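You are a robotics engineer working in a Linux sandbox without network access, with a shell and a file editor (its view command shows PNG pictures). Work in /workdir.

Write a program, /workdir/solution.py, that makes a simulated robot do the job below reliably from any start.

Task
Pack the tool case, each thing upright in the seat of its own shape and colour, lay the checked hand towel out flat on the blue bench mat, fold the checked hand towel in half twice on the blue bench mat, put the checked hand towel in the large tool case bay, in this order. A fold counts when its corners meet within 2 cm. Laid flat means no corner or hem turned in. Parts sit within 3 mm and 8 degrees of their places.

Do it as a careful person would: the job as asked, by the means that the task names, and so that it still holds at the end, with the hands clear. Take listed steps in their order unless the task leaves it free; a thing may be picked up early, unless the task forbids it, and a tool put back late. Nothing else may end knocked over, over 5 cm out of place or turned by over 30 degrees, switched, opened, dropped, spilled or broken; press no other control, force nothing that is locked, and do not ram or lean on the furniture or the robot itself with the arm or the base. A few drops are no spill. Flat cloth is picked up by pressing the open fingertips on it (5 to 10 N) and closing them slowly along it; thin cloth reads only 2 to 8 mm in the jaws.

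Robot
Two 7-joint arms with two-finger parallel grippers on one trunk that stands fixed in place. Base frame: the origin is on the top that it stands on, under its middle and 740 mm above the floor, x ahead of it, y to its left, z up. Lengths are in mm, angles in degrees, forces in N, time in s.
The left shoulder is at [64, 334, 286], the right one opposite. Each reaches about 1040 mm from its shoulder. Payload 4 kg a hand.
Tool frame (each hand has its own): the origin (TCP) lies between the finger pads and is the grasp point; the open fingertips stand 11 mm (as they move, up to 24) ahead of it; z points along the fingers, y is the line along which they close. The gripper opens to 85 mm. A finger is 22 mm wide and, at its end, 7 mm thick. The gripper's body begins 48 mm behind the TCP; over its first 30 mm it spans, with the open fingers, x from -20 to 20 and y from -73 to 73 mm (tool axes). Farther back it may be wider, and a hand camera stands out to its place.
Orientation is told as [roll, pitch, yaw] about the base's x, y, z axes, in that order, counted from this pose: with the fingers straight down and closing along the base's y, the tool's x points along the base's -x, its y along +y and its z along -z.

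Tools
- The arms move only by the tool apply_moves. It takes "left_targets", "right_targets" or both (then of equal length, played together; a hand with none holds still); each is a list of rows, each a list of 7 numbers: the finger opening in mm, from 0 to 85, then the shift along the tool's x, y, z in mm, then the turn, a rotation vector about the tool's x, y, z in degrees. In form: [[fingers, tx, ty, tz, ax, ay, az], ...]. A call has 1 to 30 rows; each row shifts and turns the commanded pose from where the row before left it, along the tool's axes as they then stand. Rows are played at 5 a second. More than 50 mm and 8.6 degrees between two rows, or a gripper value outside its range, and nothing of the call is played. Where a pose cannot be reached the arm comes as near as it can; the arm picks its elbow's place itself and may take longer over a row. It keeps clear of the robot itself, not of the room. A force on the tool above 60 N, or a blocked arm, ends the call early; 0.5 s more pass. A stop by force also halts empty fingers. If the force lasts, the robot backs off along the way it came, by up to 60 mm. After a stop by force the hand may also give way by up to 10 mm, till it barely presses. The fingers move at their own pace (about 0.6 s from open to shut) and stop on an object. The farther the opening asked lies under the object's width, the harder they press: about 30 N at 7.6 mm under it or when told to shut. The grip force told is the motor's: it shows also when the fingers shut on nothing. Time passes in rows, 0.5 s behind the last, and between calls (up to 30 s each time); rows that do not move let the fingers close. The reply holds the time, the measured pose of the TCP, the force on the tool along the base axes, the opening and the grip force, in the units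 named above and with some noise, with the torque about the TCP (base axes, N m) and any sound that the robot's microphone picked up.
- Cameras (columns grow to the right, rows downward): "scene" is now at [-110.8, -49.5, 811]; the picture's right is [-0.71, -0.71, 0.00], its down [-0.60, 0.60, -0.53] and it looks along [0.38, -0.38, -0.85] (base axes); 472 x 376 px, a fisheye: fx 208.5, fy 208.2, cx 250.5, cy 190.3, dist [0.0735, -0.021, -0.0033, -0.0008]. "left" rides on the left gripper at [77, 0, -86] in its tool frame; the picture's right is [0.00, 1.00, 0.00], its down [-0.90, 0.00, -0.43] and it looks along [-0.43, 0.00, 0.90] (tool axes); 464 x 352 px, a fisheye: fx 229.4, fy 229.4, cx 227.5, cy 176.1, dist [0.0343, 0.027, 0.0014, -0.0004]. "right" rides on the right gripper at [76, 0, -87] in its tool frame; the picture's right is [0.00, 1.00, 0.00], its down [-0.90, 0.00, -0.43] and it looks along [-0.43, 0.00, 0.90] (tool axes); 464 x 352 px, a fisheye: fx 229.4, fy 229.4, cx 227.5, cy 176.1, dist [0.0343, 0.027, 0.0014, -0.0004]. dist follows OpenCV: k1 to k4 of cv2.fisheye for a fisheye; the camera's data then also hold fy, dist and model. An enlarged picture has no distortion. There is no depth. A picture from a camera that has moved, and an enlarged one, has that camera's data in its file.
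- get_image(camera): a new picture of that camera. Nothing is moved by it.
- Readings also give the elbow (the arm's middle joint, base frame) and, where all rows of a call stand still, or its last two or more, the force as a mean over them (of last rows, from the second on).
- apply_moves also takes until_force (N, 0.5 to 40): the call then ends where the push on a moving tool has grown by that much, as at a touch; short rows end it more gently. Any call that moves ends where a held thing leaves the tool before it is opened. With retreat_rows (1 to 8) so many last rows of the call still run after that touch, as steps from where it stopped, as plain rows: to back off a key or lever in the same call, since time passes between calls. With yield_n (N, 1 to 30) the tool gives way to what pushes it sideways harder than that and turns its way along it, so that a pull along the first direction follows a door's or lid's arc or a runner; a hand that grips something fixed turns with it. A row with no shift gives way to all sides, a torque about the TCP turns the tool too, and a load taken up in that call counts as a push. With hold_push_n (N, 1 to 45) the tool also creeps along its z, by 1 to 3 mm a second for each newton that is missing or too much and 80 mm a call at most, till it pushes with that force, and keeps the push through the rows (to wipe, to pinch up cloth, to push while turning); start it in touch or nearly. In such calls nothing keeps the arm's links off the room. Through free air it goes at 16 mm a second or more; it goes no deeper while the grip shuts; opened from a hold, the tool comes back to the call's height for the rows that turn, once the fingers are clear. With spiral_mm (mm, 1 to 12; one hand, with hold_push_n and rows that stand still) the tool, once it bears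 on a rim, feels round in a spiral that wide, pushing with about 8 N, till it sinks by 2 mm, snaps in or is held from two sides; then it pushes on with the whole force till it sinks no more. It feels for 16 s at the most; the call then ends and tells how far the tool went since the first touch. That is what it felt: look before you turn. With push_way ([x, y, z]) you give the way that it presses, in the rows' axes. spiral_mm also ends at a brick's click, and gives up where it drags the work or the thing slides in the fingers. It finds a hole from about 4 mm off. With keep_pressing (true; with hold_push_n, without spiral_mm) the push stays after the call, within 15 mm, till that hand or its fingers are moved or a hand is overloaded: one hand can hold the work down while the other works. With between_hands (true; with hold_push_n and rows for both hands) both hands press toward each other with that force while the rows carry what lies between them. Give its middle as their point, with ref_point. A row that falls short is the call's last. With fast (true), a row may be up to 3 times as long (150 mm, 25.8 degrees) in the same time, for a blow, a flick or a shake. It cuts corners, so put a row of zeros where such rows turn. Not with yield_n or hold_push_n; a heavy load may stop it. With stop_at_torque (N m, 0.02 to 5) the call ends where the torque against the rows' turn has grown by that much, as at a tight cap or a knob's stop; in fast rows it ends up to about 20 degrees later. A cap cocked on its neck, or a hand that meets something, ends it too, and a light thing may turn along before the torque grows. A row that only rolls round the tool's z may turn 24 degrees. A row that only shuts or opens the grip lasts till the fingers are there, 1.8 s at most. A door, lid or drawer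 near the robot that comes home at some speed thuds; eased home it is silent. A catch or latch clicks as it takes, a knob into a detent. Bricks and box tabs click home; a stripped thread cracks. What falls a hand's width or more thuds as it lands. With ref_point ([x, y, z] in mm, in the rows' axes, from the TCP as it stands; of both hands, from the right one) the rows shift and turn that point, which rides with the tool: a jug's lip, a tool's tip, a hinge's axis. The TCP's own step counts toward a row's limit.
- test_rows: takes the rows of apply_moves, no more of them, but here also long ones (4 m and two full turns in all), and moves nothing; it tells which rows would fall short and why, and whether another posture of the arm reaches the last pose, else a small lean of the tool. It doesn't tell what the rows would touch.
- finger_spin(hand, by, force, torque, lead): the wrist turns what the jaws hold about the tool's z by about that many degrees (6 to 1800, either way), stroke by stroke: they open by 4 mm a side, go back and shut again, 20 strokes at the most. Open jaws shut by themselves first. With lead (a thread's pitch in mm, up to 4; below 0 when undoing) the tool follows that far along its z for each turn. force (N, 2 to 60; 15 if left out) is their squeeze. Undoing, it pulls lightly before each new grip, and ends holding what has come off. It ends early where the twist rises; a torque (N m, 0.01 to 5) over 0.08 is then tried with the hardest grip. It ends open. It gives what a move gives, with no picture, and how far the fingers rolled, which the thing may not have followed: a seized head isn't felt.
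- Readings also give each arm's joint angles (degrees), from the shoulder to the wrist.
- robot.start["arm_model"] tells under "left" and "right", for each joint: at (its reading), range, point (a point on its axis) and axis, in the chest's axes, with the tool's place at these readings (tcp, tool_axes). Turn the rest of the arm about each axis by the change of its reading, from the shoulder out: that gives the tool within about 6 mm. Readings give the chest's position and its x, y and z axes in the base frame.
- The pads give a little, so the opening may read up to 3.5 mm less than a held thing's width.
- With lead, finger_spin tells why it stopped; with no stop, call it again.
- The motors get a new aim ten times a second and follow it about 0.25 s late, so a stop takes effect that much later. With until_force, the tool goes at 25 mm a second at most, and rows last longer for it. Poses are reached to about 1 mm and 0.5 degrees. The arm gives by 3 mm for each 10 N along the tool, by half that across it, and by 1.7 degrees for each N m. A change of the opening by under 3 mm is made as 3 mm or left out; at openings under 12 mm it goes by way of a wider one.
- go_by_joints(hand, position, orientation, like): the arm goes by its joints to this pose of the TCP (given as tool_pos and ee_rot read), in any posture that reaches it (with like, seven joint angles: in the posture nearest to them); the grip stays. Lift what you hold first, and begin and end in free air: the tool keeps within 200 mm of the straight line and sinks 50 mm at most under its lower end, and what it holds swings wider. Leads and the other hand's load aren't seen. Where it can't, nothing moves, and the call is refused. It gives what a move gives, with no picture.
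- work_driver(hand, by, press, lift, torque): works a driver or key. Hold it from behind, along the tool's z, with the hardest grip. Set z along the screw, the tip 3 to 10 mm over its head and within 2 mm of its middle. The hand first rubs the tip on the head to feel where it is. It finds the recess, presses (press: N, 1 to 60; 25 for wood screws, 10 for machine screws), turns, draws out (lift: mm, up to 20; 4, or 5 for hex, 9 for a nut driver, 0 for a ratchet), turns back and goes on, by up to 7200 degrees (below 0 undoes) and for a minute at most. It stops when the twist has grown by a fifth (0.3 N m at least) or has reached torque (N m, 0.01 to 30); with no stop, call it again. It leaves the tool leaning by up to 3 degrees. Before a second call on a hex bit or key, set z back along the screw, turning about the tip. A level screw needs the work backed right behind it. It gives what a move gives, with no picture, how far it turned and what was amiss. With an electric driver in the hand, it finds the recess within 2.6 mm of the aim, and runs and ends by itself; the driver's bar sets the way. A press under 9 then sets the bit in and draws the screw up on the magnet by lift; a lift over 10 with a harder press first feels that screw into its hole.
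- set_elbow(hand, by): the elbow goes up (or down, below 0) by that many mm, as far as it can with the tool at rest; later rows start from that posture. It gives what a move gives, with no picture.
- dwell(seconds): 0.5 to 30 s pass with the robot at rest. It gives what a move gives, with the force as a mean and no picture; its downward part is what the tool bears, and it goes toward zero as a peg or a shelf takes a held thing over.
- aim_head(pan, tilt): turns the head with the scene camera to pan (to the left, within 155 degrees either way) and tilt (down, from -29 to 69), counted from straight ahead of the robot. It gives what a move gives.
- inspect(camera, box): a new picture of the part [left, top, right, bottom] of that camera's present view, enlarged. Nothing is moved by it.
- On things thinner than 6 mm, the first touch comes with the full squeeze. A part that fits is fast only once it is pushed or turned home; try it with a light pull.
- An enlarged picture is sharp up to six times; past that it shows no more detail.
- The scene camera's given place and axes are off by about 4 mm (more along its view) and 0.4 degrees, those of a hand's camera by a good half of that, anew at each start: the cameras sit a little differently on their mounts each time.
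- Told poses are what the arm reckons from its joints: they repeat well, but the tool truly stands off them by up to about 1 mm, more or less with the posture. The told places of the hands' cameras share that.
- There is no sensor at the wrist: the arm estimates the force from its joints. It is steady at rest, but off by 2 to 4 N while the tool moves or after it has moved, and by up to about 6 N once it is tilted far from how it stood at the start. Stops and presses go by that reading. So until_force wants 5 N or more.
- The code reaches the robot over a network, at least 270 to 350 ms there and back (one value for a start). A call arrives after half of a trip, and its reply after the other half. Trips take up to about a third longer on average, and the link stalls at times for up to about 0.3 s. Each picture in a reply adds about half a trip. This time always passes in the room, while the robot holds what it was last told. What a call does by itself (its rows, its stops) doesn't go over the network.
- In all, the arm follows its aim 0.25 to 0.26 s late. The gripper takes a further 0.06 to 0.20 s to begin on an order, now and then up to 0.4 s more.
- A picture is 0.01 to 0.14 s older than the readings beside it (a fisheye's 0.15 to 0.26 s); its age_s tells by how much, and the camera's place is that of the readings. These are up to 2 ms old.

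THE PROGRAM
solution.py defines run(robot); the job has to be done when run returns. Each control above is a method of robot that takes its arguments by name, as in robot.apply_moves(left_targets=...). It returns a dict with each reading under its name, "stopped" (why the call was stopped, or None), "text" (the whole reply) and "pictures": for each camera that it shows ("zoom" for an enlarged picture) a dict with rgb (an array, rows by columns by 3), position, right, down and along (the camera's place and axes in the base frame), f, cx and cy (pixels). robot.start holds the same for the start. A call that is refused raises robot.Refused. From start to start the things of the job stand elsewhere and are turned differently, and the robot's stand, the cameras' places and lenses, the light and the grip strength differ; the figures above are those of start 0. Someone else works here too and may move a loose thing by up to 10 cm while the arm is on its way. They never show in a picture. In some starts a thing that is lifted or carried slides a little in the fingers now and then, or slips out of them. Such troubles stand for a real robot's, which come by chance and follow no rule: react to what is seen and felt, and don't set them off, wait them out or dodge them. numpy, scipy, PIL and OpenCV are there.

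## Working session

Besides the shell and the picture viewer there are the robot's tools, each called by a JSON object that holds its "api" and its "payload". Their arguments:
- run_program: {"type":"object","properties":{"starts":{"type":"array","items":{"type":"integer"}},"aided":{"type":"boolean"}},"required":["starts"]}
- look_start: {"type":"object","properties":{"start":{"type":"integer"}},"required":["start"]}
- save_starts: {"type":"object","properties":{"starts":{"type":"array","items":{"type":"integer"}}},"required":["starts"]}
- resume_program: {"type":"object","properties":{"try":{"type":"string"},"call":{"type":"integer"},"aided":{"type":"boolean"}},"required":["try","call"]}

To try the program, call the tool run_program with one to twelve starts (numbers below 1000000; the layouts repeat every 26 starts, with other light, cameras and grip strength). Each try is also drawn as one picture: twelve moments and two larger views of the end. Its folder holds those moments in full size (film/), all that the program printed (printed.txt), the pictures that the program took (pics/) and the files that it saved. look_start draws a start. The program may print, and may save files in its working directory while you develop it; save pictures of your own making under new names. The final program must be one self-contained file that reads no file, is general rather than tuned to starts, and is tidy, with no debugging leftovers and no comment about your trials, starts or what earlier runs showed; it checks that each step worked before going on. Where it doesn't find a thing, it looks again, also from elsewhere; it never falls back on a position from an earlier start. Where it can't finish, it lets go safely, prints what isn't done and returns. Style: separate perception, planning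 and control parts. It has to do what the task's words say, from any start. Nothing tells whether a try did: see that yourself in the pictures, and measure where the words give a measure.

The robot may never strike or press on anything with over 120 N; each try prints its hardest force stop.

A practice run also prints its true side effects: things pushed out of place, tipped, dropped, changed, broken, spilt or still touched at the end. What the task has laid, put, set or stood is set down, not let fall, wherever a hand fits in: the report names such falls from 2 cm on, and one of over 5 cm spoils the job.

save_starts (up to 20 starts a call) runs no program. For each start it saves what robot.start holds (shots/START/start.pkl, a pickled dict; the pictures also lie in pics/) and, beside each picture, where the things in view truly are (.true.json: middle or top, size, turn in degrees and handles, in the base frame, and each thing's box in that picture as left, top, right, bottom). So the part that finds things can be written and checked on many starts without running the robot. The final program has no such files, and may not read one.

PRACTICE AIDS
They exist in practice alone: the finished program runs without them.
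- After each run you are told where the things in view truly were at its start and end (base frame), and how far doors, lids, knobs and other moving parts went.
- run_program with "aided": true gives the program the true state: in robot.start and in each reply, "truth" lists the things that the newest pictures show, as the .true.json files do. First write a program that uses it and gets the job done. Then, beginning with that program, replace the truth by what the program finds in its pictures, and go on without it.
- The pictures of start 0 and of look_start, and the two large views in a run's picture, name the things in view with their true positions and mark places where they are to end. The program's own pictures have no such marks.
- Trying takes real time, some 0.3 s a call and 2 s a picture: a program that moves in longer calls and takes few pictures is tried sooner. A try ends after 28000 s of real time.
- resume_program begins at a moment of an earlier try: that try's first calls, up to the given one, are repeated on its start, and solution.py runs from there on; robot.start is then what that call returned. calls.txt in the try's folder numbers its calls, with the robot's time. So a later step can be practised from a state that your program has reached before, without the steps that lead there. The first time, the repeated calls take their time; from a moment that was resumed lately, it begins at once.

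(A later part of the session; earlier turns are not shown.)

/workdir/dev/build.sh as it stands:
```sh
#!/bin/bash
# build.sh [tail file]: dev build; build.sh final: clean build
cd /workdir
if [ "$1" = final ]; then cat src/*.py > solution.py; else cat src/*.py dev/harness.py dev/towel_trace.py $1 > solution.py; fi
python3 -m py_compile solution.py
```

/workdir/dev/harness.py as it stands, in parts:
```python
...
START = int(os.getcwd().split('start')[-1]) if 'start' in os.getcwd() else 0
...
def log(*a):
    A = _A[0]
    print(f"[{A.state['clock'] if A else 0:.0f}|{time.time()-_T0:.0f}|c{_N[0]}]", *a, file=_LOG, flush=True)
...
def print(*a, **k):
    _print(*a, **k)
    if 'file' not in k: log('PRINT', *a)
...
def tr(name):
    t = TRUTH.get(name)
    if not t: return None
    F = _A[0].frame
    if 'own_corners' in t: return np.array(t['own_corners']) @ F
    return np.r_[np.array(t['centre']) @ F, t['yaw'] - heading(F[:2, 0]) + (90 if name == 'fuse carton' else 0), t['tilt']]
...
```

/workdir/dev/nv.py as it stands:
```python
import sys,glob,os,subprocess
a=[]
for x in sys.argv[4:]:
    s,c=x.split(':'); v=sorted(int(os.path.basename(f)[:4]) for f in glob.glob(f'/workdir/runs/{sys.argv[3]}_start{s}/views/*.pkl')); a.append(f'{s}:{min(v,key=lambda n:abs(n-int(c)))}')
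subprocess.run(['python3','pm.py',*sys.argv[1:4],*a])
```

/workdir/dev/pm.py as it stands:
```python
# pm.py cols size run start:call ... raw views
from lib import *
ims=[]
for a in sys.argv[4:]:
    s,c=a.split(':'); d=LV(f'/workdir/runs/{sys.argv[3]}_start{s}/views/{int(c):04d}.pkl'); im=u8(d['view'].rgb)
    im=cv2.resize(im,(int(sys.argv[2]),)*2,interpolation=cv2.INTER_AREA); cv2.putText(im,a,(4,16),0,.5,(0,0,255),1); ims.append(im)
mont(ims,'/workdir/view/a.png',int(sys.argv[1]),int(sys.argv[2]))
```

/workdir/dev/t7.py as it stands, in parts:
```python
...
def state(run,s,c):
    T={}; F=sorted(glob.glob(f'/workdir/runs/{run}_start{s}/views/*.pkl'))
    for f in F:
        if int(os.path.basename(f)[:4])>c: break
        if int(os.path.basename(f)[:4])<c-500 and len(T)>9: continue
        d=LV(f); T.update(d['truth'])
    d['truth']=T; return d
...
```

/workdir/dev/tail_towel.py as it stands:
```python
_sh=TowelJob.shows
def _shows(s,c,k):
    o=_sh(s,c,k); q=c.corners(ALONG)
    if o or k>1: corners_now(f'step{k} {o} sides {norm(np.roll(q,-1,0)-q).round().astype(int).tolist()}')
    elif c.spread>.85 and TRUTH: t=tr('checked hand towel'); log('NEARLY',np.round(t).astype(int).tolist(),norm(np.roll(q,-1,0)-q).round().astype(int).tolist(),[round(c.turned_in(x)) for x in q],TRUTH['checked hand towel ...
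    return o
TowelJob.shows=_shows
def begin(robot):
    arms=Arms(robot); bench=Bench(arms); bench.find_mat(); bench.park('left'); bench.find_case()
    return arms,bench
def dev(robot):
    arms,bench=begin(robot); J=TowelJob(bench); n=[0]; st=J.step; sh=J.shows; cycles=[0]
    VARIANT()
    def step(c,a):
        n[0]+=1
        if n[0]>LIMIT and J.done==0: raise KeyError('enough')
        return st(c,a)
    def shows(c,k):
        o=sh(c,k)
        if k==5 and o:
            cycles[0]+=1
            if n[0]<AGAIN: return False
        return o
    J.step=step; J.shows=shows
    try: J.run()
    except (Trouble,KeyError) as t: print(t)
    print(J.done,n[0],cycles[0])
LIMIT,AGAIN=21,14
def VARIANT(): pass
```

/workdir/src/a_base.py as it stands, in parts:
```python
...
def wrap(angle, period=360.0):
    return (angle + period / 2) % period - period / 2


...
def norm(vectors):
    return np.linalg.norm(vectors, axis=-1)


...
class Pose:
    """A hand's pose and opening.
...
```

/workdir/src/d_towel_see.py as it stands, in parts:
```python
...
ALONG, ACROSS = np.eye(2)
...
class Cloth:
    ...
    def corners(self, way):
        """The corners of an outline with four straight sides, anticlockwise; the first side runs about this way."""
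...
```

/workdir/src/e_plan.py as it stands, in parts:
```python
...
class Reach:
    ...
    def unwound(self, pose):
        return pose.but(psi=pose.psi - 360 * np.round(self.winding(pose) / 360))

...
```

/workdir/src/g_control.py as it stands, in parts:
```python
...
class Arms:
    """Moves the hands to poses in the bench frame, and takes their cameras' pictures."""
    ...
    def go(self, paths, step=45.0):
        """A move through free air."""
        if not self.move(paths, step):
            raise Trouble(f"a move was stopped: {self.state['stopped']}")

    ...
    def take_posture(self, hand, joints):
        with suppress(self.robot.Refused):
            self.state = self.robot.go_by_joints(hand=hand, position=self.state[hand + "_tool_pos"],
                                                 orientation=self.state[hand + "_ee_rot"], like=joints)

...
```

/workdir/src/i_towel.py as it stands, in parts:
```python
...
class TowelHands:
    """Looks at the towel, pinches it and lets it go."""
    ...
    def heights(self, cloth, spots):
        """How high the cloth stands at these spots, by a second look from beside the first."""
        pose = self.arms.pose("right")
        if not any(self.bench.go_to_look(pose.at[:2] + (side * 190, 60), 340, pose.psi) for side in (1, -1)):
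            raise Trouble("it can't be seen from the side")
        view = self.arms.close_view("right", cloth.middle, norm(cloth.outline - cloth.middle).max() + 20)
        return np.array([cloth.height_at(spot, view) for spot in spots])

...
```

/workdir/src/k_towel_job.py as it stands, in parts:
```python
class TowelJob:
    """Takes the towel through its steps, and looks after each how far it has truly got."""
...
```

```bash
cd /workdir; cat >> dev/towel_trace.py <<'E'
_hs=TowelHands.heights
def _heights(s,cloth,spots):
    o=_hs(s,cloth,spots)
    if TRUTH:
        t=tr('checked hand towel'); log('HEIGHTS',[(int(round(t[norm(t[:,:2]-q)<45,2].max(initial=0))),round(float(h))) for q,h in zip(spots,o)],TRUTH['checked hand towel']['top_z'])
    return o
TowelHands.heights=_heights
E
cat dev/tail_towel.py > dev/tail_x.py; cat >> dev/tail_x.py <<'E'
_sh2=TowelJob.shows
def _shows2(s,c,k):
    o=_sh2(s,c,k)
    if o and k>=4:
        q=c.corners(ALONG); s.hands.heights(c,[*q,c.middle])
    return o
TowelJob.shows=_shows2
_ga=Arms.go
def _gcap(s,paths,step=45.):
    if _N[0]>400: raise KeyError('cap')
    return _ga(s,paths,step)
Arms.go=_gcap
def VARIANT():
    if START%6==0:
        A=_A[0]; A.go({'right':[A.reach['right'].unwound(Pose(np.array([800.,0,300]),180.,np.array([20.,0])))]})
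        j=A.state['right_joint angles']; A.take_posture('right',[*j[:4],-150,-j[5],wrap(j[6]+180)]); log('FLIP',j,A.state['right_joint angles'])
LIMIT,AGAIN=21,12
E
dev/build.sh dev/tail_x.py
```

```text
(no output)
```

{"api": "run_program", "payload": {"starts": [204,211,209,206,207,208,23,15,8,17,3,5], "aided": true}}

```text
start 204: the program ran to its end; ended at 825 s after 401 calls; force stops 0; side effects: kit towel is still touched; picture: runs/122_start204/film.png
truly, at the start (base frame, mm): solder reel middle [160.0, -375.0, 15.0], turned 119.0 degrees; signal finder middle [281.0, -532.0, 17.0], turned 45.0 degrees; flux tin middle [209.0, -469.0, 11.0], turned -24.0 degrees; aerial splitter middle [549.0, -761.0, 14.0], turned 53.0 degrees; fuse carton middle [368.0, -621.0, 12.0], turned -62.0 degrees; tape roll middle [466.0, -725.0, 10.0], turned -82.0 degrees; meter battery middle [503.0, -805.0, 9.0], turned 134.0 degrees; power adaptor middle [574.0, -825.0, 23.0], turned 52.0 degrees; checked hand towel middle [654.0, -186.0, 19.0], its own corners [[652.0, -258.0, 1.0], [518.0, -201.0, 2.0], [593.0, -143.0, 18.0], [767.0, -150.0, 1.0]], 28% lying open; blue bench mat top [332.0, -269.0, 3.0], turned -45.0 degrees; large tool case bay top [552.0, -530.0, 5.0], turned -45.0 degrees; tool case middle [605.0, -583.0, 18.0], turned -45.0 degrees
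truly, at the end (base frame, mm): solder reel middle [160.0, -375.0, 15.0], turned 119.0 degrees; signal finder middle [281.0, -532.0, 17.0], turned 45.0 degrees; flux tin middle [209.0, -469.0, 11.0], turned -24.0 degrees; aerial splitter middle [549.0, -761.0, 14.0], turned 53.0 degrees; fuse carton middle [368.0, -621.0, 12.0], turned -62.0 degrees; tape roll middle [466.0, -725.0, 10.0], turned -82.0 degrees; meter battery middle [503.0, -805.0, 9.0], turned 134.0 degrees; power adaptor middle [574.0, -825.0, 23.0], turned 52.0 degrees; checked hand towel middle [380.0, -236.0, 22.0], its own corners [[432.0, -381.0, 8.0], [451.0, -379.0, 16.0], [232.0, -157.0, 4.0], [239.0, -177.0, 17.0]], 38% lying open; blue bench mat top [332.0, -269.0, 3.0], turned -45.0 degrees; large tool case bay top [552.0, -530.0, 5.0], turned -45.0 degrees; phone charger middle [-35.0, -191.0, 24.0], turned -30.0 degrees; lamp starter middle [-7.0, -78.0, 17.0], turned -45.0 degrees; tool case middle [605.0, -583.0, 18.0], turned -45.0 degrees
towel, to be laid flat: the fingers hold too little cloth
'cap'
3 17 1

start 211: the program ran to its end; ended at 746 s after 401 calls; force stops 0; side effects: kit towel is still touched; picture: runs/122_start211/film.png
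truly, at the start (base frame, mm): solder reel middle [172.0, -413.0, 15.0], turned -13.0 degrees; signal finder middle [259.0, -521.0, 17.0], turned 127.0 degrees; flux tin middle [305.0, -597.0, 11.0], turned 53.0 degrees; aerial splitter middle [379.0, -615.0, 14.0], turned -105.0 degrees; fuse carton middle [410.0, -684.0, 12.0], turned -62.0 degrees; tape roll middle [449.0, -745.0, 10.0], turned -56.0 degrees; meter battery middle [540.0, -761.0, 9.0], turned 41.0 degrees; power adaptor middle [590.0, -827.0, 23.0], turned 50.0 degrees; checked hand towel middle [703.0, -239.0, 23.0], its own corners [[706.0, -314.0, 1.0], [574.0, -245.0, 2.0], [639.0, -192.0, 8.0], [803.0, -220.0, 1.0]], 23% lying open; blue bench mat top [332.0, -269.0, 3.0], turned -45.0 degrees; large tool case bay top [552.0, -530.0, 5.0], turned -45.0 degrees; tool case middle [605.0, -583.0, 18.0], turned -45.0 degrees
truly, at the end (base frame, mm): solder reel middle [172.0, -413.0, 15.0], turned -13.0 degrees; signal finder middle [259.0, -521.0, 17.0], turned 127.0 degrees; flux tin middle [305.0, -597.0, 11.0], turned 53.0 degrees; aerial splitter middle [379.0, -615.0, 14.0], turned -105.0 degrees; fuse carton middle [410.0, -684.0, 12.0], turned -62.0 degrees; tape roll middle [449.0, -745.0, 10.0], turned -56.0 degrees; checked hand towel middle [278.0, -323.0, 79.0], its own corners [[136.0, -182.0, 19.0], [130.0, -200.0, 23.0], [411.0, -468.0, 20.0], [420.0, -451.0, 23.0]], 10% lying open; blue bench mat top [332.0, -269.0, 3.0], turned -45.0 degrees; large tool case bay top [552.0, -530.0, 5.0], turned -45.0 degrees; phone charger middle [-35.0, -191.0, 24.0], turned -30.0 degrees; lamp starter middle [-7.0, -78.0, 17.0], turned -45.0 degrees; tool case middle [605.0, -583.0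, 18.0], turned -45.0 degrees; fan capacitor middle [-131.0, -117.0, 25.0], turned -45.0 degrees
towel, to be laid flat: the fingers hold too little cloth
'cap'
2 19 0

start 209: the program ran to its end; ended at 810 s after 402 calls; force stops 0; side effects: none; picture: runs/122_start209/film.png
truly, at the start (base frame, mm): solder reel middle [183.0, -431.0, 15.0], turned -160.0 degrees; signal finder middle [272.0, -546.0, 17.0], turned 46.0 degrees; flux tin middle [234.0, -493.0, 11.0], turned 138.0 degrees; aerial splitter middle [393.0, -630.0, 14.0], turned 12.0 degrees; fuse carton middle [331.0, -584.0, 12.0], turned 70.0 degrees; tape roll middle [453.0, -687.0, 10.0], turned -71.0 degrees; meter battery middle [506.0, -786.0, 9.0], turned 42.0 degrees; power adaptor middle [582.0, -822.0, 23.0], turned 143.0 degrees; checked hand towel middle [736.0, -272.0, 18.0], its own corners [[732.0, -341.0, 1.0], [607.0, -272.0, 2.0], [673.0, -214.0, 22.0], [891.0, -256.0, 25.0]], 31% lying open; blue bench mat top [332.0, -269.0, 3.0], turned -45.0 degrees; large tool case bay top [552.0, -530.0, 5.0], turned -45.0 degrees; tool case middle [605.0, -583.0, 18.0], turned -45.0 degrees
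truly, at the end (base frame, mm): solder reel middle [183.0, -431.0, 15.0], turned -160.0 degrees; signal finder middle [272.0, -546.0, 17.0], turned 46.0 degrees; flux tin middle [234.0, -493.0, 11.0], turned 138.0 degrees; aerial splitter middle [393.0, -630.0, 14.0], turned 12.0 degrees; fuse carton middle [331.0, -584.0, 12.0], turned 70.0 degrees; tape roll middle [453.0, -687.0, 10.0], turned -71.0 degrees; meter battery middle [506.0, -786.0, 9.0], turned 42.0 degrees; power adaptor middle [582.0, -822.0, 23.0], turned 143.0 degrees; checked hand towel middle [346.0, -256.0, 4.0], its own corners [[390.0, -491.0, 11.0], [574.0, -298.0, 4.0], [301.0, -22.0, 4.0], [116.0, -218.0, 4.0]], 100% lying open; blue bench mat top [332.0, -269.0, 3.0], turned -45.0 degrees; large tool case bay top [552.0, -530.0, 5.0], turned -45.0 degrees; phone charger middle [-35.0, -191.0, 24.0], turned -30.0 degrees; lamp starter middle [-7.0, -78.0, 17.0], turned -45.0 degrees; tool case middle [605.0, -583.0, 18.0], turned -45.0 degrees; fan capacitor middle [-131.0, -117.0, 25.0], turned -45.0 degrees
towel, to be laid flat: the fingers hold too little cloth
'cap'
0 20 0

start 206: the program ran to its end; ended at 787 s after 402 calls; force stops 0; side effects: kit towel is still touched; picture: runs/122_start206/film.png
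truly, at the start (base frame, mm): solder reel middle [168.0, -433.0, 15.0], turned 125.0 degrees; signal finder middle [229.0, -505.0, 17.0], turned 48.0 degrees; flux tin middle [384.0, -625.0, 11.0], turned 109.0 degrees; aerial splitter middle [281.0, -562.0, 14.0], turned -155.0 degrees; fuse carton middle [414.0, -677.0, 12.0], turned -45.0 degrees; tape roll middle [469.0, -718.0, 10.0], turned -26.0 degrees; meter battery middle [509.0, -791.0, 9.0], turned 55.0 degrees; power adaptor middle [564.0, -816.0, 23.0], turned 48.0 degrees; checked hand towel middle [687.0, -207.0, 21.0], its own corners [[694.0, -305.0, 1.0], [556.0, -215.0, 2.0], [624.0, -142.0, 8.0], [807.0, -172.0, 25.0]], 28% lying open; blue bench mat top [332.0, -269.0, 3.0], turned -45.0 degrees; large tool case bay top [552.0, -530.0, 5.0], turned -45.0 degrees; tool case middle [605.0, -583.0, 18.0], turned -45.0 degrees
truly, at the end (base frame, mm): solder reel middle [168.0, -433.0, 15.0], turned 125.0 degrees; signal finder middle [229.0, -505.0, 17.0], turned 48.0 degrees; power adaptor middle [564.0, -816.0, 23.0], turned 48.0 degrees; checked hand towel middle [327.0, -269.0, 6.0], its own corners [[438.0, -447.0, 10.0], [501.0, -322.0, 4.0], [241.0, -61.0, 5.0], [137.0, -204.0, 19.0]], 76% lying open; blue bench mat top [332.0, -269.0, 3.0], turned -45.0 degrees; large tool case bay top [552.0, -530.0, 5.0], turned -45.0 degrees; lamp starter middle [-7.0, -78.0, 17.0], turned -45.0 degrees; tool case middle [605.0, -583.0, 18.0], turned -45.0 degrees; phone charger middle [-35.0, -191.0, 24.0], turned -30.0 degrees; fan capacitor middle [-131.0, -117.0, 25.0], turned -45.0 degrees; blue t-shirt middle [-140.0, 128.0, 22.0], its own corners (two of the hem, then the upper outer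 ends) [[-159.0, 77.0, 3.0], [-141.0, 135.0, 2.0], [-73.0, 108.0, 1.0], [-252.0, 179.0, 2.0]], the middle of its top edge [-133.0, 185.0, 2.0], 22% lying open
'cap'
0 18 0

start 207: the program ran to its end; ended at 522 s after 266 calls; force stops 0; side effects: none; picture: runs/122_start207/film.png
truly, at the start (base frame, mm): solder reel middle [220.0, -488.0, 15.0], turned -132.0 degrees; signal finder middle [256.0, -559.0, 17.0], turned 31.0 degrees; flux tin middle [337.0, -610.0, 11.0], turned 31.0 degrees; aerial splitter middle [138.0, -438.0, 14.0], turned 156.0 degrees; fuse carton middle [375.0, -679.0, 12.0], turned -178.0 degrees; tape roll middle [500.0, -723.0, 10.0], turned -36.0 degrees; meter battery middle [526.0, -784.0, 9.0], turned 32.0 degrees; power adaptor middle [582.0, -840.0, 23.0], turned -173.0 degrees; checked hand towel middle [665.0, -214.0, 18.0], its own corners [[652.0, -283.0, 1.0], [538.0, -198.0, 2.0], [654.0, -143.0, 4.0], [761.0, -262.0, 1.0]], 30% lying open; blue bench mat top [332.0, -269.0, 3.0], turned -45.0 degrees; large tool case bay top [552.0, -530.0, 5.0], turned -45.0 degrees; tool case middle [605.0, -583.0, 18.0], turned -45.0 degrees
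truly, at the end (base frame, mm): solder reel middle [220.0, -488.0, 15.0], turned -132.0 degrees; signal finder middle [256.0, -559.0, 17.0], turned 31.0 degrees; aerial splitter middle [138.0, -438.0, 14.0], turned 156.0 degrees; fuse carton middle [378.0, -677.0, 12.0], turned -179.0 degrees; tape roll middle [500.0, -723.0, 10.0], turned -36.0 degrees; meter battery middle [526.0, -784.0, 9.0], turned 32.0 degrees; power adaptor middle [582.0, -840.0, 23.0], turned -173.0 degrees; checked hand towel middle [548.0, -528.0, 10.0], its own corners [[435.0, -545.0, 6.0], [438.0, -542.0, 7.0], [433.0, -533.0, 10.0], [436.0, -531.0, 11.0]], 25% lying open; blue bench mat top [332.0, -269.0, 3.0], turned -45.0 degrees; large tool case bay top [552.0, -530.0, 5.0], turned -45.0 degrees; tool case middle [605.0, -583.0, 18.0], turned -45.0 degrees
5 12 1

start 208: the program ran to its end; ended at 738 s after 374 calls; force stops 0; side effects: none; picture: runs/122_start208/film.png
truly, at the start (base frame, mm): solder reel middle [179.0, -442.0, 15.0], turned -141.0 degrees; signal finder middle [254.0, -512.0, 17.0], turned 32.0 degrees; flux tin middle [318.0, -644.0, 11.0], turned -67.0 degrees; aerial splitter middle [394.0, -606.0, 14.0], turned -60.0 degrees; fuse carton middle [450.0, -669.0, 12.0], turned -24.0 degrees; tape roll middle [467.0, -747.0, 10.0], turned -41.0 degrees; meter battery middle [501.0, -810.0, 9.0], turned -27.0 degrees; power adaptor middle [587.0, -825.0, 23.0], turned 40.0 degrees; checked hand towel middle [729.0, -229.0, 20.0], its own corners [[720.0, -305.0, 1.0], [607.0, -207.0, 2.0], [681.0, -145.0, 23.0], [842.0, -226.0, 1.0]], 26% lying open; blue bench mat top [332.0, -269.0, 3.0], turned -45.0 degrees; large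 tool case bay top [552.0, -530.0, 5.0], turned -45.0 degrees; tool case middle [605.0, -583.0, 18.0], turned -45.0 degrees
truly, at the end (base frame, mm): solder reel middle [179.0, -442.0, 15.0], turned -141.0 degrees; signal finder middle [254.0, -512.0, 17.0], turned 32.0 degrees; flux tin middle [318.0, -644.0, 11.0], turned -67.0 degrees; aerial splitter middle [394.0, -606.0, 14.0], turned -60.0 degrees; fuse carton middle [450.0, -669.0, 12.0], turned -24.0 degrees; tape roll middle [467.0, -747.0, 10.0], turned -41.0 degrees; meter battery middle [501.0, -810.0, 9.0], turned -27.0 degrees; power adaptor middle [587.0, -825.0, 23.0], turned 40.0 degrees; checked hand towel middle [553.0, -526.0, 11.0], its own corners [[439.0, -547.0, 9.0], [485.0, -512.0, 34.0], [445.0, -548.0, 6.0], [444.0, -550.0, 7.0]], 24% lying open; blue bench mat top [332.0, -269.0, 3.0], turned -45.0 degrees; large tool case bay top [552.0, -530.0, 5.0], turned -45.0 degrees; tool case middle [605.0, -583.0, 18.0], turned -45.0 degrees
towel, to be laid flat: the fingers hold too little cloth
towel, to be laid flat: the fingers hold too little cloth
5 16 1

start 23: the program ran to its end; ended at 824 s after 403 calls; force stops 0; side effects: none; picture: runs/122_start23/film.png
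truly, at the start (base frame, mm): solder reel middle [173.0, -417.0, 15.0], turned -93.0 degrees; signal finder middle [244.0, -508.0, 17.0], turned 17.0 degrees; flux tin middle [375.0, -582.0, 11.0], turned -139.0 degrees; aerial splitter middle [306.0, -613.0, 14.0], turned -160.0 degrees; fuse carton middle [439.0, -711.0, 12.0], turned 113.0 degrees; tape roll middle [470.0, -785.0, 10.0], turned 112.0 degrees; meter battery middle [538.0, -748.0, 9.0], turned 92.0 degrees; power adaptor middle [568.0, -824.0, 23.0], turned -154.0 degrees; checked hand towel middle [713.0, -187.0, 24.0], its own corners [[728.0, -272.0, 1.0], [586.0, -213.0, 2.0], [663.0, -126.0, 23.0], [730.0, -200.0, 45.0]], 23% lying open; blue bench mat top [332.0, -269.0, 3.0], turned -45.0 degrees; large tool case bay top [552.0, -530.0, 5.0], turned -45.0 degrees
truly, at the end (base frame, mm): solder reel middle [173.0, -417.0, 15.0], turned -93.0 degrees; signal finder middle [244.0, -508.0, 17.0], turned 17.0 degrees; flux tin middle [375.0, -582.0, 11.0], turned -139.0 degrees; aerial splitter middle [306.0, -613.0, 14.0], turned -160.0 degrees; fuse carton middle [441.0, -711.0, 12.0], turned 112.0 degrees; tape roll middle [470.0, -785.0, 10.0], turned 112.0 degrees; power adaptor middle [568.0, -824.0, 23.0], turned -154.0 degrees; checked hand towel middle [498.0, -86.0, 12.0], its own corners [[471.0, -239.0, 11.0], [657.0, -232.0, 23.0], [392.0, -65.0, 3.0], [366.0, 58.0, 1.0]], 37% lying open; blue bench mat top [332.0, -269.0, 3.0], turned -45.0 degrees; tool case middle [605.0, -583.0, 18.0], turned -45.0 degrees; lamp starter middle [-7.0, -78.0, 17.0], turned -45.0 degrees
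'cap'
0 18 0

start 15: the program ran to its end; ended at 785 s after 405 calls; force stops 0; side effects: none; picture: runs/122_start15/film.png
truly, at the start (base frame, mm): solder reel middle [206.0, -446.0, 15.0], turned 4.0 degrees; signal finder middle [249.0, -516.0, 17.0], turned 45.0 degrees; flux tin middle [349.0, -559.0, 11.0], turned 72.0 degrees; aerial splitter middle [307.0, -617.0, 14.0], turned -62.0 degrees; fuse carton middle [358.0, -672.0, 12.0], turned 53.0 degrees; tape roll middle [423.0, -730.0, 10.0], turned -45.0 degrees; meter battery middle [507.0, -778.0, 9.0], turned 57.0 degrees; power adaptor middle [585.0, -815.0, 23.0], turned -62.0 degrees; checked hand towel middle [692.0, -292.0, 19.0], its own corners [[651.0, -366.0, 1.0], [577.0, -237.0, 2.0], [642.0, -231.0, 19.0], [774.0, -297.0, 4.0]], 25% lying open; blue bench mat top [332.0, -269.0, 3.0], turned -45.0 degrees; large tool case bay top [552.0, -530.0, 5.0], turned -45.0 degrees; tool case middle [605.0, -583.0, 18.0], turned -45.0 degrees
truly, at the end (base frame, mm): solder reel middle [206.0, -446.0, 15.0], turned 4.0 degrees; signal finder middle [249.0, -516.0, 17.0], turned 45.0 degrees; flux tin middle [349.0, -559.0, 11.0], turned 72.0 degrees; aerial splitter middle [307.0, -617.0, 14.0], turned -62.0 degrees; fuse carton middle [358.0, -671.0, 12.0], turned 53.0 degrees; checked hand towel middle [331.0, -272.0, 6.0], its own corners [[563.0, -321.0, 4.0], [390.0, -476.0, 9.0], [134.0, -205.0, 4.0], [284.0, -43.0, 4.0]], 88% lying open; blue bench mat top [332.0, -269.0, 3.0], turned -45.0 degrees; large tool case bay top [552.0, -530.0, 5.0], turned -45.0 degrees; tool case middle [605.0, -583.0, 18.0], turned -45.0 degrees; lamp starter middle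 [-7.0, -78.0, 17.0], turned -45.0 degrees; phone charger middle [-35.0, -191.0, 24.0], turned -30.0 degrees; fan capacitor middle [-131.0, -117.0, 25.0], turned -45.0 degrees
towel, to be laid flat: the fingers hold too little cloth
'cap'
0 20 1

start 8: the program ran to its end; ended at 608 s after 298 calls; force stops 0; side effects: none; picture: runs/122_start8/film.png
truly, at the start (base frame, mm): solder reel middle [190.0, -445.0, 15.0], turned 143.0 degrees; signal finder middle [274.0, -539.0, 17.0], turned 69.0 degrees; flux tin middle [335.0, -586.0, 11.0], turned -45.0 degrees; aerial splitter middle [362.0, -642.0, 14.0], turned 67.0 degrees; fuse carton middle [428.0, -658.0, 12.0], turned -45.0 degrees; tape roll middle [467.0, -718.0, 10.0], turned -152.0 degrees; meter battery middle [534.0, -756.0, 9.0], turned 83.0 degrees; power adaptor middle [570.0, -815.0, 23.0], turned 37.0 degrees; checked hand towel middle [683.0, -213.0, 17.0], its own corners [[677.0, -291.0, 1.0], [551.0, -204.0, 2.0], [622.0, -146.0, 10.0], [797.0, -165.0, -3.0]], 30% lying open; blue bench mat top [332.0, -269.0, 3.0], turned -45.0 degrees; large tool case bay top [552.0, -530.0, 5.0], turned -45.0 degrees; tool case middle [605.0, -583.0, 18.0], turned -45.0 degrees
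truly, at the end (base frame, mm): solder reel middle [190.0, -445.0, 15.0], turned 143.0 degrees; signal finder middle [274.0, -539.0, 17.0], turned 69.0 degrees; aerial splitter middle [362.0, -642.0, 14.0], turned 67.0 degrees; fuse carton middle [428.0, -658.0, 12.0], turned -45.0 degrees; tape roll middle [467.0, -718.0, 10.0], turned -152.0 degrees; meter battery middle [534.0, -756.0, 9.0], turned 83.0 degrees; power adaptor middle [570.0, -815.0, 23.0], turned 37.0 degrees; checked hand towel middle [547.0, -530.0, 9.0], its own corners [[437.0, -545.0, 7.0], [435.0, -552.0, 6.0], [435.0, -535.0, 17.0], [438.0, -549.0, 8.0]], 26% lying open; blue bench mat top [332.0, -269.0, 3.0], turned -45.0 degrees; large tool case bay top [552.0, -530.0, 5.0], turned -45.0 degrees; tool case middle [605.0, -583.0, 18.0], turned -45.0 degrees
5 13 1

start 17: the program ran to its end; ended at 766 s after 401 calls; force stops 0; side effects: none; picture: runs/122_start17/film.png
truly, at the start (base frame, mm): solder reel middle [159.0, -451.0, 15.0], turned 137.0 degrees; signal finder middle [213.0, -491.0, 17.0], turned -139.0 degrees; flux tin middle [288.0, -569.0, 11.0], turned 16.0 degrees; aerial splitter middle [326.0, -650.0, 14.0], turned -45.0 degrees; fuse carton middle [386.0, -610.0, 12.0], turned -111.0 degrees; tape roll middle [469.0, -723.0, 10.0], turned -30.0 degrees; meter battery middle [494.0, -800.0, 9.0], turned -104.0 degrees; power adaptor middle [559.0, -858.0, 23.0], turned -26.0 degrees; checked hand towel middle [715.0, -250.0, 17.0], its own corners [[706.0, -314.0, 1.0], [596.0, -224.0, 1.0], [638.0, -197.0, 25.0], [821.0, -236.0, 2.0]], 27% lying open; blue bench mat top [332.0, -269.0, 3.0], turned -45.0 degrees; large tool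 case bay top [552.0, -530.0, 5.0], turned -45.0 degrees
truly, at the end (base frame, mm): solder reel middle [159.0, -451.0, 15.0], turned 137.0 degrees; signal finder middle [213.0, -491.0, 17.0], turned -139.0 degrees; flux tin middle [288.0, -569.0, 11.0], turned 16.0 degrees; aerial splitter middle [326.0, -650.0, 14.0], turned -45.0 degrees; fuse carton middle [386.0, -610.0, 12.0], turned -111.0 degrees; tape roll middle [469.0, -723.0, 10.0], turned -30.0 degrees; meter battery middle [494.0, -800.0, 9.0], turned -104.0 degrees; power adaptor middle [559.0, -858.0, 23.0], turned -26.0 degrees; checked hand towel middle [347.0, -256.0, 4.0], its own corners [[112.0, -208.0, 13.0], [305.0, -24.0, 9.0], [582.0, -300.0, 4.0], [390.0, -490.0, 15.0]], 100% lying open; blue bench mat top [332.0, -269.0, 3.0], turned -45.0 degrees; large tool case bay top [552.0, -530.0, 5.0], turned -45.0 degrees; tool case middle [605.0, -583.0, 18.0], turned -45.0 degrees
'cap'
1 20 0

start 3: the program ran to its end; ended at 769 s after 402 calls; force stops 0; side effects: none; picture: runs/122_start3/film.png
truly, at the start (base frame, mm): solder reel middle [172.0, -413.0, 15.0], turned -13.0 degrees; signal finder middle [259.0, -521.0, 17.0], turned 127.0 degrees; flux tin middle [306.0, -597.0, 11.0], turned 53.0 degrees; aerial splitter middle [379.0, -615.0, 14.0], turned -105.0 degrees; fuse carton middle [410.0, -684.0, 12.0], turned -62.0 degrees; tape roll middle [449.0, -745.0, 10.0], turned -56.0 degrees; meter battery middle [540.0, -761.0, 9.0], turned 41.0 degrees; power adaptor middle [590.0, -827.0, 23.0], turned 50.0 degrees; checked hand towel middle [703.0, -238.0, 23.0], its own corners [[706.0, -314.0, 1.0], [574.0, -245.0, 2.0], [639.0, -192.0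, 8.0], [803.0, -220.0, 1.0]], 23% lying open; blue bench mat top [332.0, -269.0, 3.0], turned -45.0 degrees; large tool case bay top [552.0, -530.0, 5.0], turned -45.0 degrees; tool case middle [605.0, -583.0, 18.0], turned -45.0 degrees
truly, at the end (base frame, mm): solder reel middle [172.0, -413.0, 15.0], turned -13.0 degrees; signal finder middle [259.0, -521.0, 17.0], turned 127.0 degrees; flux tin middle [306.0, -597.0, 11.0], turned 53.0 degrees; aerial splitter middle [379.0, -615.0, 14.0], turned -105.0 degrees; fuse carton middle [410.0, -684.0, 12.0], turned -62.0 degrees; tape roll middle [449.0, -745.0, 10.0], turned -56.0 degrees; meter battery middle [540.0, -761.0, 9.0], turned 41.0 degrees; power adaptor middle [590.0, -827.0, 23.0], turned 50.0 degrees; checked hand towel middle [462.0, -128.0, 6.0], its own corners [[230.0, -77.0, 11.0], [398.0, 77.0, 1.0], [692.0, -178.0, 1.0], [509.0, -357.0, 4.0]], 90% lying open; blue bench mat top [332.0, -269.0, 3.0], turned -45.0 degrees; large tool case bay top [552.0, -530.0, 5.0], turned -45.0 degrees
towel, to be laid flat: the fingers hold too little cloth
'cap'
0 19 0

start 5: the program ran to its end; ended at 778 s after 401 calls; force stops 0; side effects: none; picture: runs/122_start5/film.png
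truly, at the start (base frame, mm): solder reel middle [184.0, -495.0, 15.0], turned 69.0 degrees; signal finder middle [256.0, -540.0, 17.0], turned 43.0 degrees; flux tin middle [287.0, -605.0, 11.0], turned -20.0 degrees; aerial splitter middle [351.0, -658.0, 14.0], turned 45.0 degrees; fuse carton middle [383.0, -687.0, 12.0], turned 138.0 degrees; tape roll middle [455.0, -695.0, 10.0], turned -132.0 degrees; meter battery middle [491.0, -750.0, 9.0], turned 70.0 degrees; power adaptor middle [558.0, -808.0, 23.0], turned 44.0 degrees; checked hand towel middle [696.0, -190.0, 22.0], its own corners [[689.0, -255.0, 1.0], [564.0, -183.0, 2.0], [660.0, -127.0, 1.0], [811.0, -204.0, 1.0]], 27% lying open; blue bench mat top [332.0, -269.0, 3.0], turned -45.0 degrees; large tool case bay top [552.0, -530.0, 5.0], turned -45.0 degrees
truly, at the end (base frame, mm): solder reel middle [184.0, -495.0, 15.0], turned 69.0 degrees; signal finder middle [256.0, -540.0, 17.0], turned 43.0 degrees; flux tin middle [287.0, -605.0, 11.0], turned -20.0 degrees; aerial splitter middle [351.0, -658.0, 14.0], turned 45.0 degrees; fuse carton middle [383.0, -687.0, 12.0], turned 138.0 degrees; tape roll middle [455.0, -695.0, 10.0], turned -132.0 degrees; checked hand towel middle [348.0, -257.0, 4.0], its own corners [[582.0, -304.0, 4.0], [389.0, -490.0, 6.0], [115.0, -214.0, 13.0], [310.0, -27.0, 11.0]], 100% lying open; blue bench mat top [332.0, -269.0, 3.0], turned -45.0 degrees; large tool case bay top [552.0, -530.0, 5.0], turned -45.0 degrees; lamp starter middle [-7.0, -78.0, 17.0], turned -45.0 degrees; tool case middle [605.0, -583.0, 18.0], turned -45.0 degrees; phone charger middle [-35.0, -191.0, 24.0], turned -30.0 degrees; fan capacitor middle [-131.0, -117.0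, 25.0], turned -45.0 degrees; blue t-shirt middle [-140.0, 128.0, 22.0], its own corners (two of the hem, then the upper outer ends) [[-159.0, 76.0, 3.0], [-141.0, 135.0, 2.0], [-73.0, 108.0, 1.0], [-252.0, 179.0, 2.0]], the middle of its top edge [-133.0, 185.0, 2.0], 22% lying open
towel, to be laid flat: the fingers hold too little cloth
towel, to be folded twice: the fingers hold too little cloth
'cap'
2 22 0
```

```bash
cd /workdir; cat dev/sum.py | head -40; python3 dev/sum.py 122 | cut -c1-420; grep -h FLIP runs/122_*/log.txt | cut -c1-200
```

```text
import sys,glob,re
for d in sorted(glob.glob(f'/workdir/runs/{sys.argv[1]}_*'),key=lambda d:int(d.split('start')[1])):
    o=[]
    for l in open(d+'/log.txt'):
        c=re.search(r'\|c(\d+)\]',l); c=c[1] if c else ''
        if 'PACKED' in l: o.append(f'P{l.split("PACKED ")[1][0]}@{c}')
        elif m:=re.search(r'  plan (near side|far side|side, over|near hem|far hem|diagonal|corner|heap|peel)',l): o.append({'near side':'N','far side':'F','side, over':'O','near hem':'h','far hem':'H','diagonal':'d','corner':'c','heap':'*','peel':'p'}[m[1]])
        elif '  slide' in l: o.append('S')
        elif 'PRINT towel' in l: o.append('!' if 'no cloth' in l else '?')
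        elif m:=re.search(r'CORNERS step(\d) (\w)\w+ sides (\[.*?\])(.*gap3 (\d+) gap2 (\d+))?',l):
            if m[1] in '345': o.append(f" [{m[1]}{m[2]}{m[3].replace(' ','') if m[1]!='3' else ''} g{m[5]}/{m[6]}@{c}] ")
            else: o.append(f'({m[1]}{m[2]})')
    print(d.split('start')[1],''.join(o))
3 cdhFS(1T)(2T) [3T g3/3@175]  [4T[203,139,200,139] g21/21@198]  [5F[135,191,136,209] g36/35@220]  [4F[135,191,136,209] g36/35@220] ccHHcdhF?F
5 cdhFS(1T)(2T) [3T g6/6@160]  [4F[207,160,205,129] g49/49@183]  [3F g49/49@183] ph?HSFS(1T)(2T) [3T g10/2@314] ? [3F g13/3@331] hFS(1T)(2T)
8 cdhFNFOFS(1T)(2T) [3T g7/5@250]  [4T[203,140,199,136] g18/14@273]  [5T[148,185,129,192] g20/17@294] 
15 cdhFS(1T)(2T) [3T g4/0@160]  [4T[199,138,202,138] g17/17@183]  [5T[134,188,129,191] g12/11@205]  [4F[134,188,129,191] g12/11@209] pHS(1T)(2F)FSNF?FhF
17 cdhHS(1T)(2T) [3F g18/17@161] (2F)pFSOFS(1T)(2F)FSOFS(1T)
23 cdhFS(1T)(2T) [3F g3/2@161] (2F)pFSO(1T)(2T) [3T g10/2@305]  [4T[202,142,202,140] g18/12@328]  [5F[151,199,137,205] g52/51@350]  [4F[151,199,137,205] g52/51@350] ccd
204 c?cdhFSO(1T)(2T) [3T g8/2@230]  [4T[197,138,202,140] g15/10@253]  [5T[136,192,138,173] g15/10@274]  [4F[136,192,138,173] g15/10@278] pdh(1T)(2T) [3T g15/5@383] 
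206 cdhFS(1T)(2T) [3T g3/2@175]  [4F[210,146,195,141] g27/27@198]  [3F g27/27@198] pHFNFdhFOH
207 ccccdhFS(1T)(2T) [3T g4/2@217]  [4T[202,139,201,139] g12/11@240]  [5T[137,185,129,188] g15/14@262] 
208 cdhF?HHcdhFN?S(1T)(2T) [3T g5/5@324]  [4T[201,144,201,137] g17/17@347]  [5T[144,196,136,170] g63/58@369] 
209 cdh?hFS(1T)(2T) [3T g3/3@179]  [4F[206,146,202,135] g30/30@201]  [3F g30/30@201] pHhFSOFSNFS
211 cdhF?FNFOHS(1T)(2F)NFS(1T)(2F)FS(1T)(2T)
[51|47|c27] FLIP [-13.5, 21.2, 11.8, 85.1, 3.8, 55.2, -23.6] [-25.8, 21.6, -6.1, 84.5, -167.1, -56.3, 149.1]
```

```bash
cd /workdir; python3 dev/cyc.py 122; for s in 204 211 209 206 207 208 23 15 8 17 3 5; do echo $s $(grep -h -o "c[0-9]*\] HEIGHTS.*" runs/122_start$s/log.txt | sed 's/\] HEIGHTS//; s/ //g; s/),(/ /g'); done
```

```text
122/3:131 z[8,4,4,4]>[4,4,4,4] |T 4,2 |T w3.5/4.0 G21 [-14,-2,4],[4,6,4],[0,-2,9],[0,2,9] s[203,139,200,139] |F w14.1/8.3 G35 [7,-32,17],[-3,0,6],[-5,2,12],[3,0,13] s[135,191,136,209]
122/5:131 z[4,5,17,4]>[4,5,17,4] |T 3,6 |F w5.2/3.6 G49 [-4,-2,9],[7,8,6],[4,2,8],[-30,-24,5] s[207,160,205,129]
122/5:285 z[15,7,4,4]>[15,7,4,4] |T 10,2 |F 13,2
122/8:221 z[8,4,19,8]>[8,4,19,8] |T 4,7 |T w3.7/3.7 G17 [-10,-4,4],[-2,1,4],[2,2,5],[2,-1,16] s[203,140,199,136] |T w14.8/7.8 G20 [2,-5,6],[-2,1,7],[2,-1,8],[-10,7,17] s[148,185,129,192]
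122/15:131 z[4,10,5,5]>[4,10,5,5] |T 1,4 |T w6.0/4.8 G17 [-11,-9,4],[0,4,7],[0,-2,9],[0,2,11] s[199,138,202,138] |T w8.4/7.6 G11
122/17:132 z[7,4,4,4]>[7,4,4,4] |F 18,3
122/23:132 z[4,4,4,4]>[4,4,4,4] |F 2,3
122/23:237 z[23,14,19,21]>[5,14,7,7] |T 5,10 |T w6.0/5.2 G17 [-8,-6,4],[0,0,8],[0,0,10],[0,2,17] s[202,142,202,140] |F w12.7/5.6 G52 [26,-38,21],[0,-2,7],[0,2,8],[-4,4,17] s[151,199,137,205]
122/204:173 z[12,18,23,23]>[4,7,11,10] |T 2,8 |T w4.3/4.3 G15 [-8,-2,5],[1,4,6],[-1,-2,7],[1,2,17] s[197,138,202,140] |T w12.9/7.3 G15 [-4,1,6],[-4,2,8],[4,-1,9],[4,-4,18] s[136,192,138,173]
122/204:340 z[17,11,4,6]>[17,10,4,8] |T 15,3
122/206:132 z[5,4,4,4]>[5,4,4,5] |T 3,3 |F w3.8/2.8 G27 [0,2,4],[12,20,4],[0,-2,5],[-2,-2,8] s[210,146,195,141]
122/207:188 z[12,4,4,4]>[12,4,4,4] |T 5,1 |T w7.6/6.5 G12 |T w7.9/7.2 G15
122/208:275 z[4,4,4,4]>[4,4,4,4] |T 5,3 |T w3.9/3.9 G17 [-10,0,4],[4,9,4],[0,-6,6],[0,0,8] s[201,144,201,137] |T w7.5/6.8 G63 [0,1,6],[0,-1,7],[-6,-3,9],[2,54,34] s[144,196,136,170]
122/209:150 z[4,4,4,4]>[4,4,4,4] |T 3,3 |F w8.4/3.9 G30 [-6,1,4],[6,10,5],[6,-1,8],[-18,-8,7] s[206,146,202,135]
204 c177[(12,18 23,24 23,18 18,15 0,6)]23.0 c206[(4,9 10,13 11,12 7,14 0,7)]13.0 c257[(0,-1 17,18 0,13 0,20 0,12)]28.0 c278[(18,29 0,24 0,30 0,39 0,38)]36.0 c344[(17,13 6,18 4,13 11,12 0,10)]19.0 c358[(17,10 8,9 4,12 10,10 0,9)]17.0
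211 c239[(8,8 6,8 17,15 8,15 0,7)]17.0 c314[(13,10 5,11 14,12 4,10 0,6)]14.0 c328[(13,11 5,11 14,12 4,11 0,6)]14.0 c371[(14,10 4,12 15,13 4,11 0,6)]15.0 c385[(14,11 4,10 15,12 4,10 0,6)]15.0
209 c154[(4,9 4,9 4,12 4,7 0,5)]13.0
206 c136[(5,5 4,11 4,13 4,8 0,6)]10.0 c150[(5,5 5,11 4,13 4,9 0,7)]9.0
207 c192[(12,9 4,9 4,12 4,10 0,7)]12.0 c244[(0,39 10,16 0,15 0,19 0,13)]18.0 c266[(11,31 0,22 0,26 0,31 0,39)]31.0
208 c279[(4,13 4,12 4,6 4,9 0,7)]11.0 c299[(4,10 4,13 4,6 4,9 0,8)]12.0 c351[(0,37 8,17 0,28 0,21 0,15)]27.0 c374[(9,9 0,17 0,25 0,36 0,27)]42.0
23 c136[(4,6 4,8 4,8 4,10 0,6)]11.0 c241[(23,18 21,23 19,13 14,10 0,4)]23.0 c266[(5,8 8,13 8,8 14,11 0,5)]14.0 c280[(5,7 7,12 7,7 14,11 0,4)]14.0 c332[(0,25 17,16 0,11 0,19 0,9)]20.0
15 c135[(4,9 5,11 5,11 10,9 0,7)]10.0 c187[(0,37 11,15 0,28 0,17 0,10)]28.0 c209[(12,19 0,22 0,23 0,29 0,39)]27.0 c265[(9,8 5,14 4,11 7,10 0,7)]11.0
8 c225[(8,9 8,10 19,14 4,11 0,6)]19.0 c277[(0,25 16,15 0,11 0,19 0,8)]21.0 c298[(17,22 0,27 0,22 0,27 0,39)]27.0
17 c136[(7,6 4,7 4,10 4,12 0,5)]15.0 c275[(4,11 12,11 4,14 4,9 0,5)]16.0 c401[(13,10 15,14 4,11 9,10 0,6)]15.0
3 c135[(8,13 4,11 4,9 4,12 0,8)]12.0 c150[(4,12 4,10 4,10 4,12 0,8)]12.0 c202[(0,11 9,17 0,18 0,19 0,13)]18.0
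5 c135[(4,8 4,9 17,16 5,8 0,8)]17.0 c289[(15,11 4,6 4,13 7,8 0,8)]15.0 c390[(13,10 6,8 4,11 11,9 0,9)]13.0
```

```bash
cd /workdir; for s in 3 23 208 8 15; do echo $s; grep -h "AT .*stow" runs/122_start$s/log.txt | head -3 | sed 's/.*AT//; s/ //g'; done; cd dev; python3 nv.py 5 300 122 3:220 23:350 208:369 8:294 15:205 3:198 23:328 208:347 8:273 15:183
```

```text
3
stowgather[[410,51,4],[429,58,4],[424,50,8],[424,55,9]][(34.4,0),(14.1,22)]
stowcarry[[701,-292,32],[699,-319,61],[708,-336,66],[710,-333,69]][(34.4,0),(8.0,21)]
stowcarry[[694,-106,17],[684,-75,6],[682,-73,13],[690,-72,14]][(34.4,0),(8.3,22)]
23
stowgather[[429,64,8],[421,59,4],[429,67,17],[430,64,9]][(34.1,0),(12.7,30)]
stowcarry[[703,-320,61],[711,-291,31],[703,-357,79],[703,-324,66]][(34.1,0),(6.4,27)]
stowcarry[[685,-73,8],[711,-108,22],[680,-67,18],[684,-68,9]][(34.1,0),(5.6,25)]
208
stowgather[[419,44,6],[421,50,8],[410,51,4],[426,59,4]][(33.5,0),(7.5,28)]
stowcarry[[701,-336,71],[700,-337,75],[710,-322,71],[710,-324,68]][(33.5,0),(6.8,26)]
stowcarry[[697,-77,9],[705,-20,34],[702,-73,6],[703,-75,7]][(33.5,0),(6.8,25)]
8
stowgather[[422,60,4],[414,56,4],[427,58,17],[425,61,4]][(33.7,0),(14.8,23)]
stowcarry[[707,-302,61],[708,-288,61],[734,-348,68],[713,-306,63]][(33.7,0),(7.0,15)]
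stowcarry[[694,-77,7],[698,-83,6],[687,-72,18],[698,-79,8]][(33.7,0),(7.8,16)]
15
stowgather[[416,51,4],[427,63,8],[427,58,9],[426,61,12]][(34.0,0),(8.4,18)]
stowcarry[[709,-308,55],[714,-311,60],[709,-325,63],[710,-334,70]][(34.0,0),(6.8,12)]
stowcarry[[693,-77,7],[697,-74,11],[686,-70,11],[688,-69,12]][(34.0,0),(7.6,14)]
```

View /workdir/view/a.png

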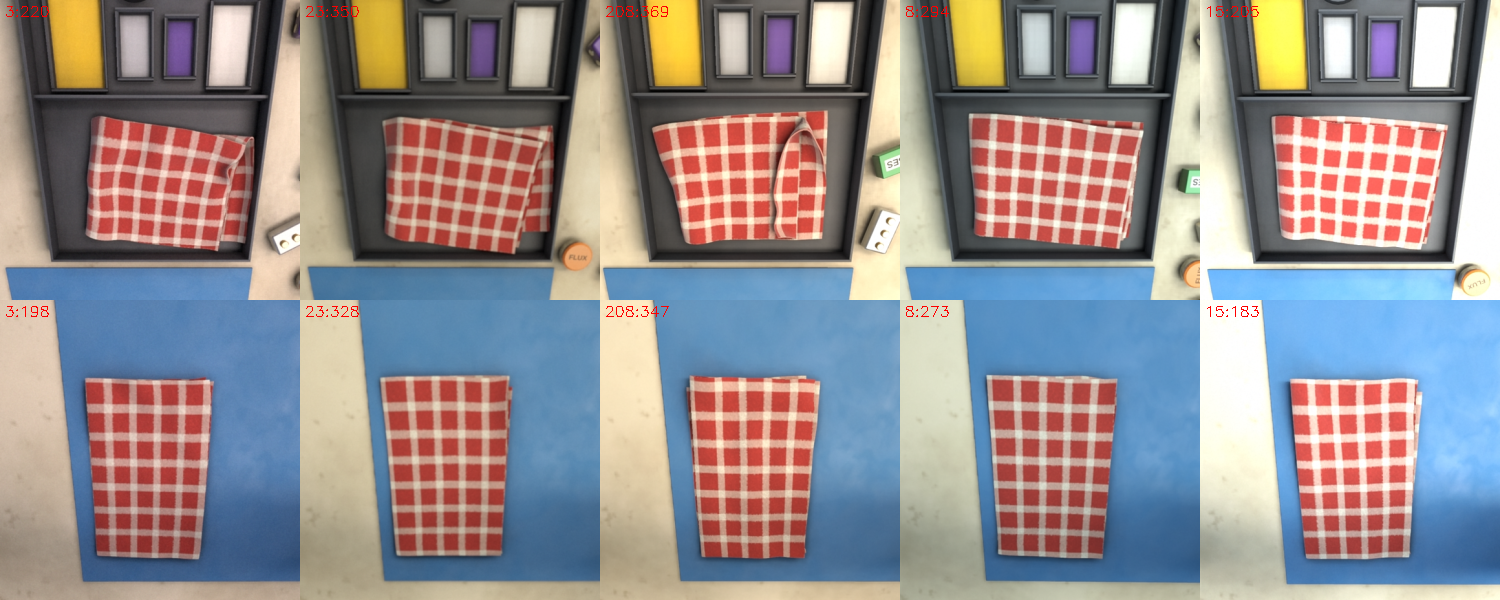

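```bash
cd /workdir; for s in 3 23 208 15; do grep -h -E "(press|gather)<stow" runs/122_start$s/log.txt | sed 's/ j\[.*//' | cut -c1-200; done; grep -h -E "step3 False|step2 False" runs/122_start{17,23,15,211}/log.txt | cut -c1-200; python3 - <<'E'
import numpy as np
for o in (72,40,14,8,0): print(o, 11+0.93*(np.sqrt(57.15**2-(o/2-5)**2)-43.1))
E
```

```text
[379|594|c208] press<stow r [262.4 107.9  19.2 270.3   3.2   0.   72. ] e[-1.3  0.  -1.6  0.1] w74.4 gf3.0 F[-1.6 -1.5  8.7]
[384|609|c209] gather<stow r [290.2 110.8  29.  270.    3.6   0.4   0. ] e[-1.7  3.   1.3 -0.3] w14.1 gf22.5 F[-7.4 -2.6 23.8]
[681|901|c338] press<stow r [265.5 111.9  20.1 270.3   3.6   0.   72. ] e[-0.8  0.1 -1.1  0.1] w73.6 gf4.3 F[-2.9 -0.6  9.4]
[686|915|c339] gather<stow r [293.4 114.5  29.4 270.3   4.    0.5   0. ] e[-1.5  2.7  0.8 -0. ] w12.7 gf29.9 F[-5.3  2.3 21.9]
[698|994|c357] press<stow r [261.4 103.1  20.3 269.3   3.6  -0.   72. ] e[-0.2  0.1 -0.6  0.1] w73.3 gf2.5 F[-2.3 -3.5 10.1]
[703|1008|c358] gather<stow r [289.1 105.4  28.9 269.4   4.    0.4   0. ] e[-1.7  3.   0.1  0.2] w7.5 gf28.1 F[-9.  -1.8 25.3]
[370|598|c193] press<stow r [265.5 107.3  20.3 272.    3.6   0.1  72. ] e[-1.3  0.3 -0.9  0.2] w73.6 gf4.1 F[-1.7 -3.5  9.4]
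[375|611|c194] gather<stow r [296.4 111.9  29.5 271.7   4.5   0.6   0. ] e[ 1.5  3.7  0.7 -0.2] w8.4 gf17.5 F[-1.5  1.1 23.4]
[288|422|c161] CORNERS step3 False sides [401, 139, 392, 138] [[235, 53, 33], [246, 67, 28], [625, 49, 4], [623, 48, 6]] gap3 18 gap2 17 open 0.51 top 34.0
[288|422|c161] CORNERS step2 False sides [401, 139, 392, 138] [[235, 53, 33], [246, 67, 28], [625, 49, 4], [623, 48, 6]] gap3 18 gap2 17 open 0.51 top 34.0
[566|717|c302] CORNERS step2 False sides [397, 276, 394, 277] [[225, 196, 4], [239, -67, 5], [626, -64, 11], [619, 203, 4]] gap3 0 gap2 0 open 1.0 top 17.0
[312|454|c161] CORNERS step3 False sides [402, 138, 392, 140] [[226, 41, 8], [225, 43, 7], [622, 41, 4], [624, 41, 6]] gap3 3 gap2 2 open 0.53 top 12.0
[312|454|c161] CORNERS step2 False sides [402, 138, 392, 140] [[226, 41, 8], [225, 43, 7], [622, 41, 4], [624, 41, 6]] gap3 3 gap2 2 open 0.53 top 12.0
[542|838|c280] CORNERS step2 False sides [389, 273, 390, 275] [[631, 201, 4], [622, -71, 5], [234, -71, 9], [239, 204, 7]] gap3 0 gap2 0 open 1.0 top 14.0
[472|675|c254] CORNERS step2 False sides [387, 274, 391, 275] [[229, 204, 8], [230, -71, 8], [623, -70, 6], [609, 195, 13]] gap3 0 gap2 0 open 1.0 top 15.0
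[619|819|c333] CORNERS step2 False sides [390, 271, 388, 273] [[232, 200, 4], [231, -71, 13], [620, -70, 5], [614, 192, 14]] gap3 0 gap2 0 open 1.0 top 14.0
72 15.56787289460308
40 22.203127268979863
14 24.03394409743467
8 24.05836289417124
0 23.862697183529463
```

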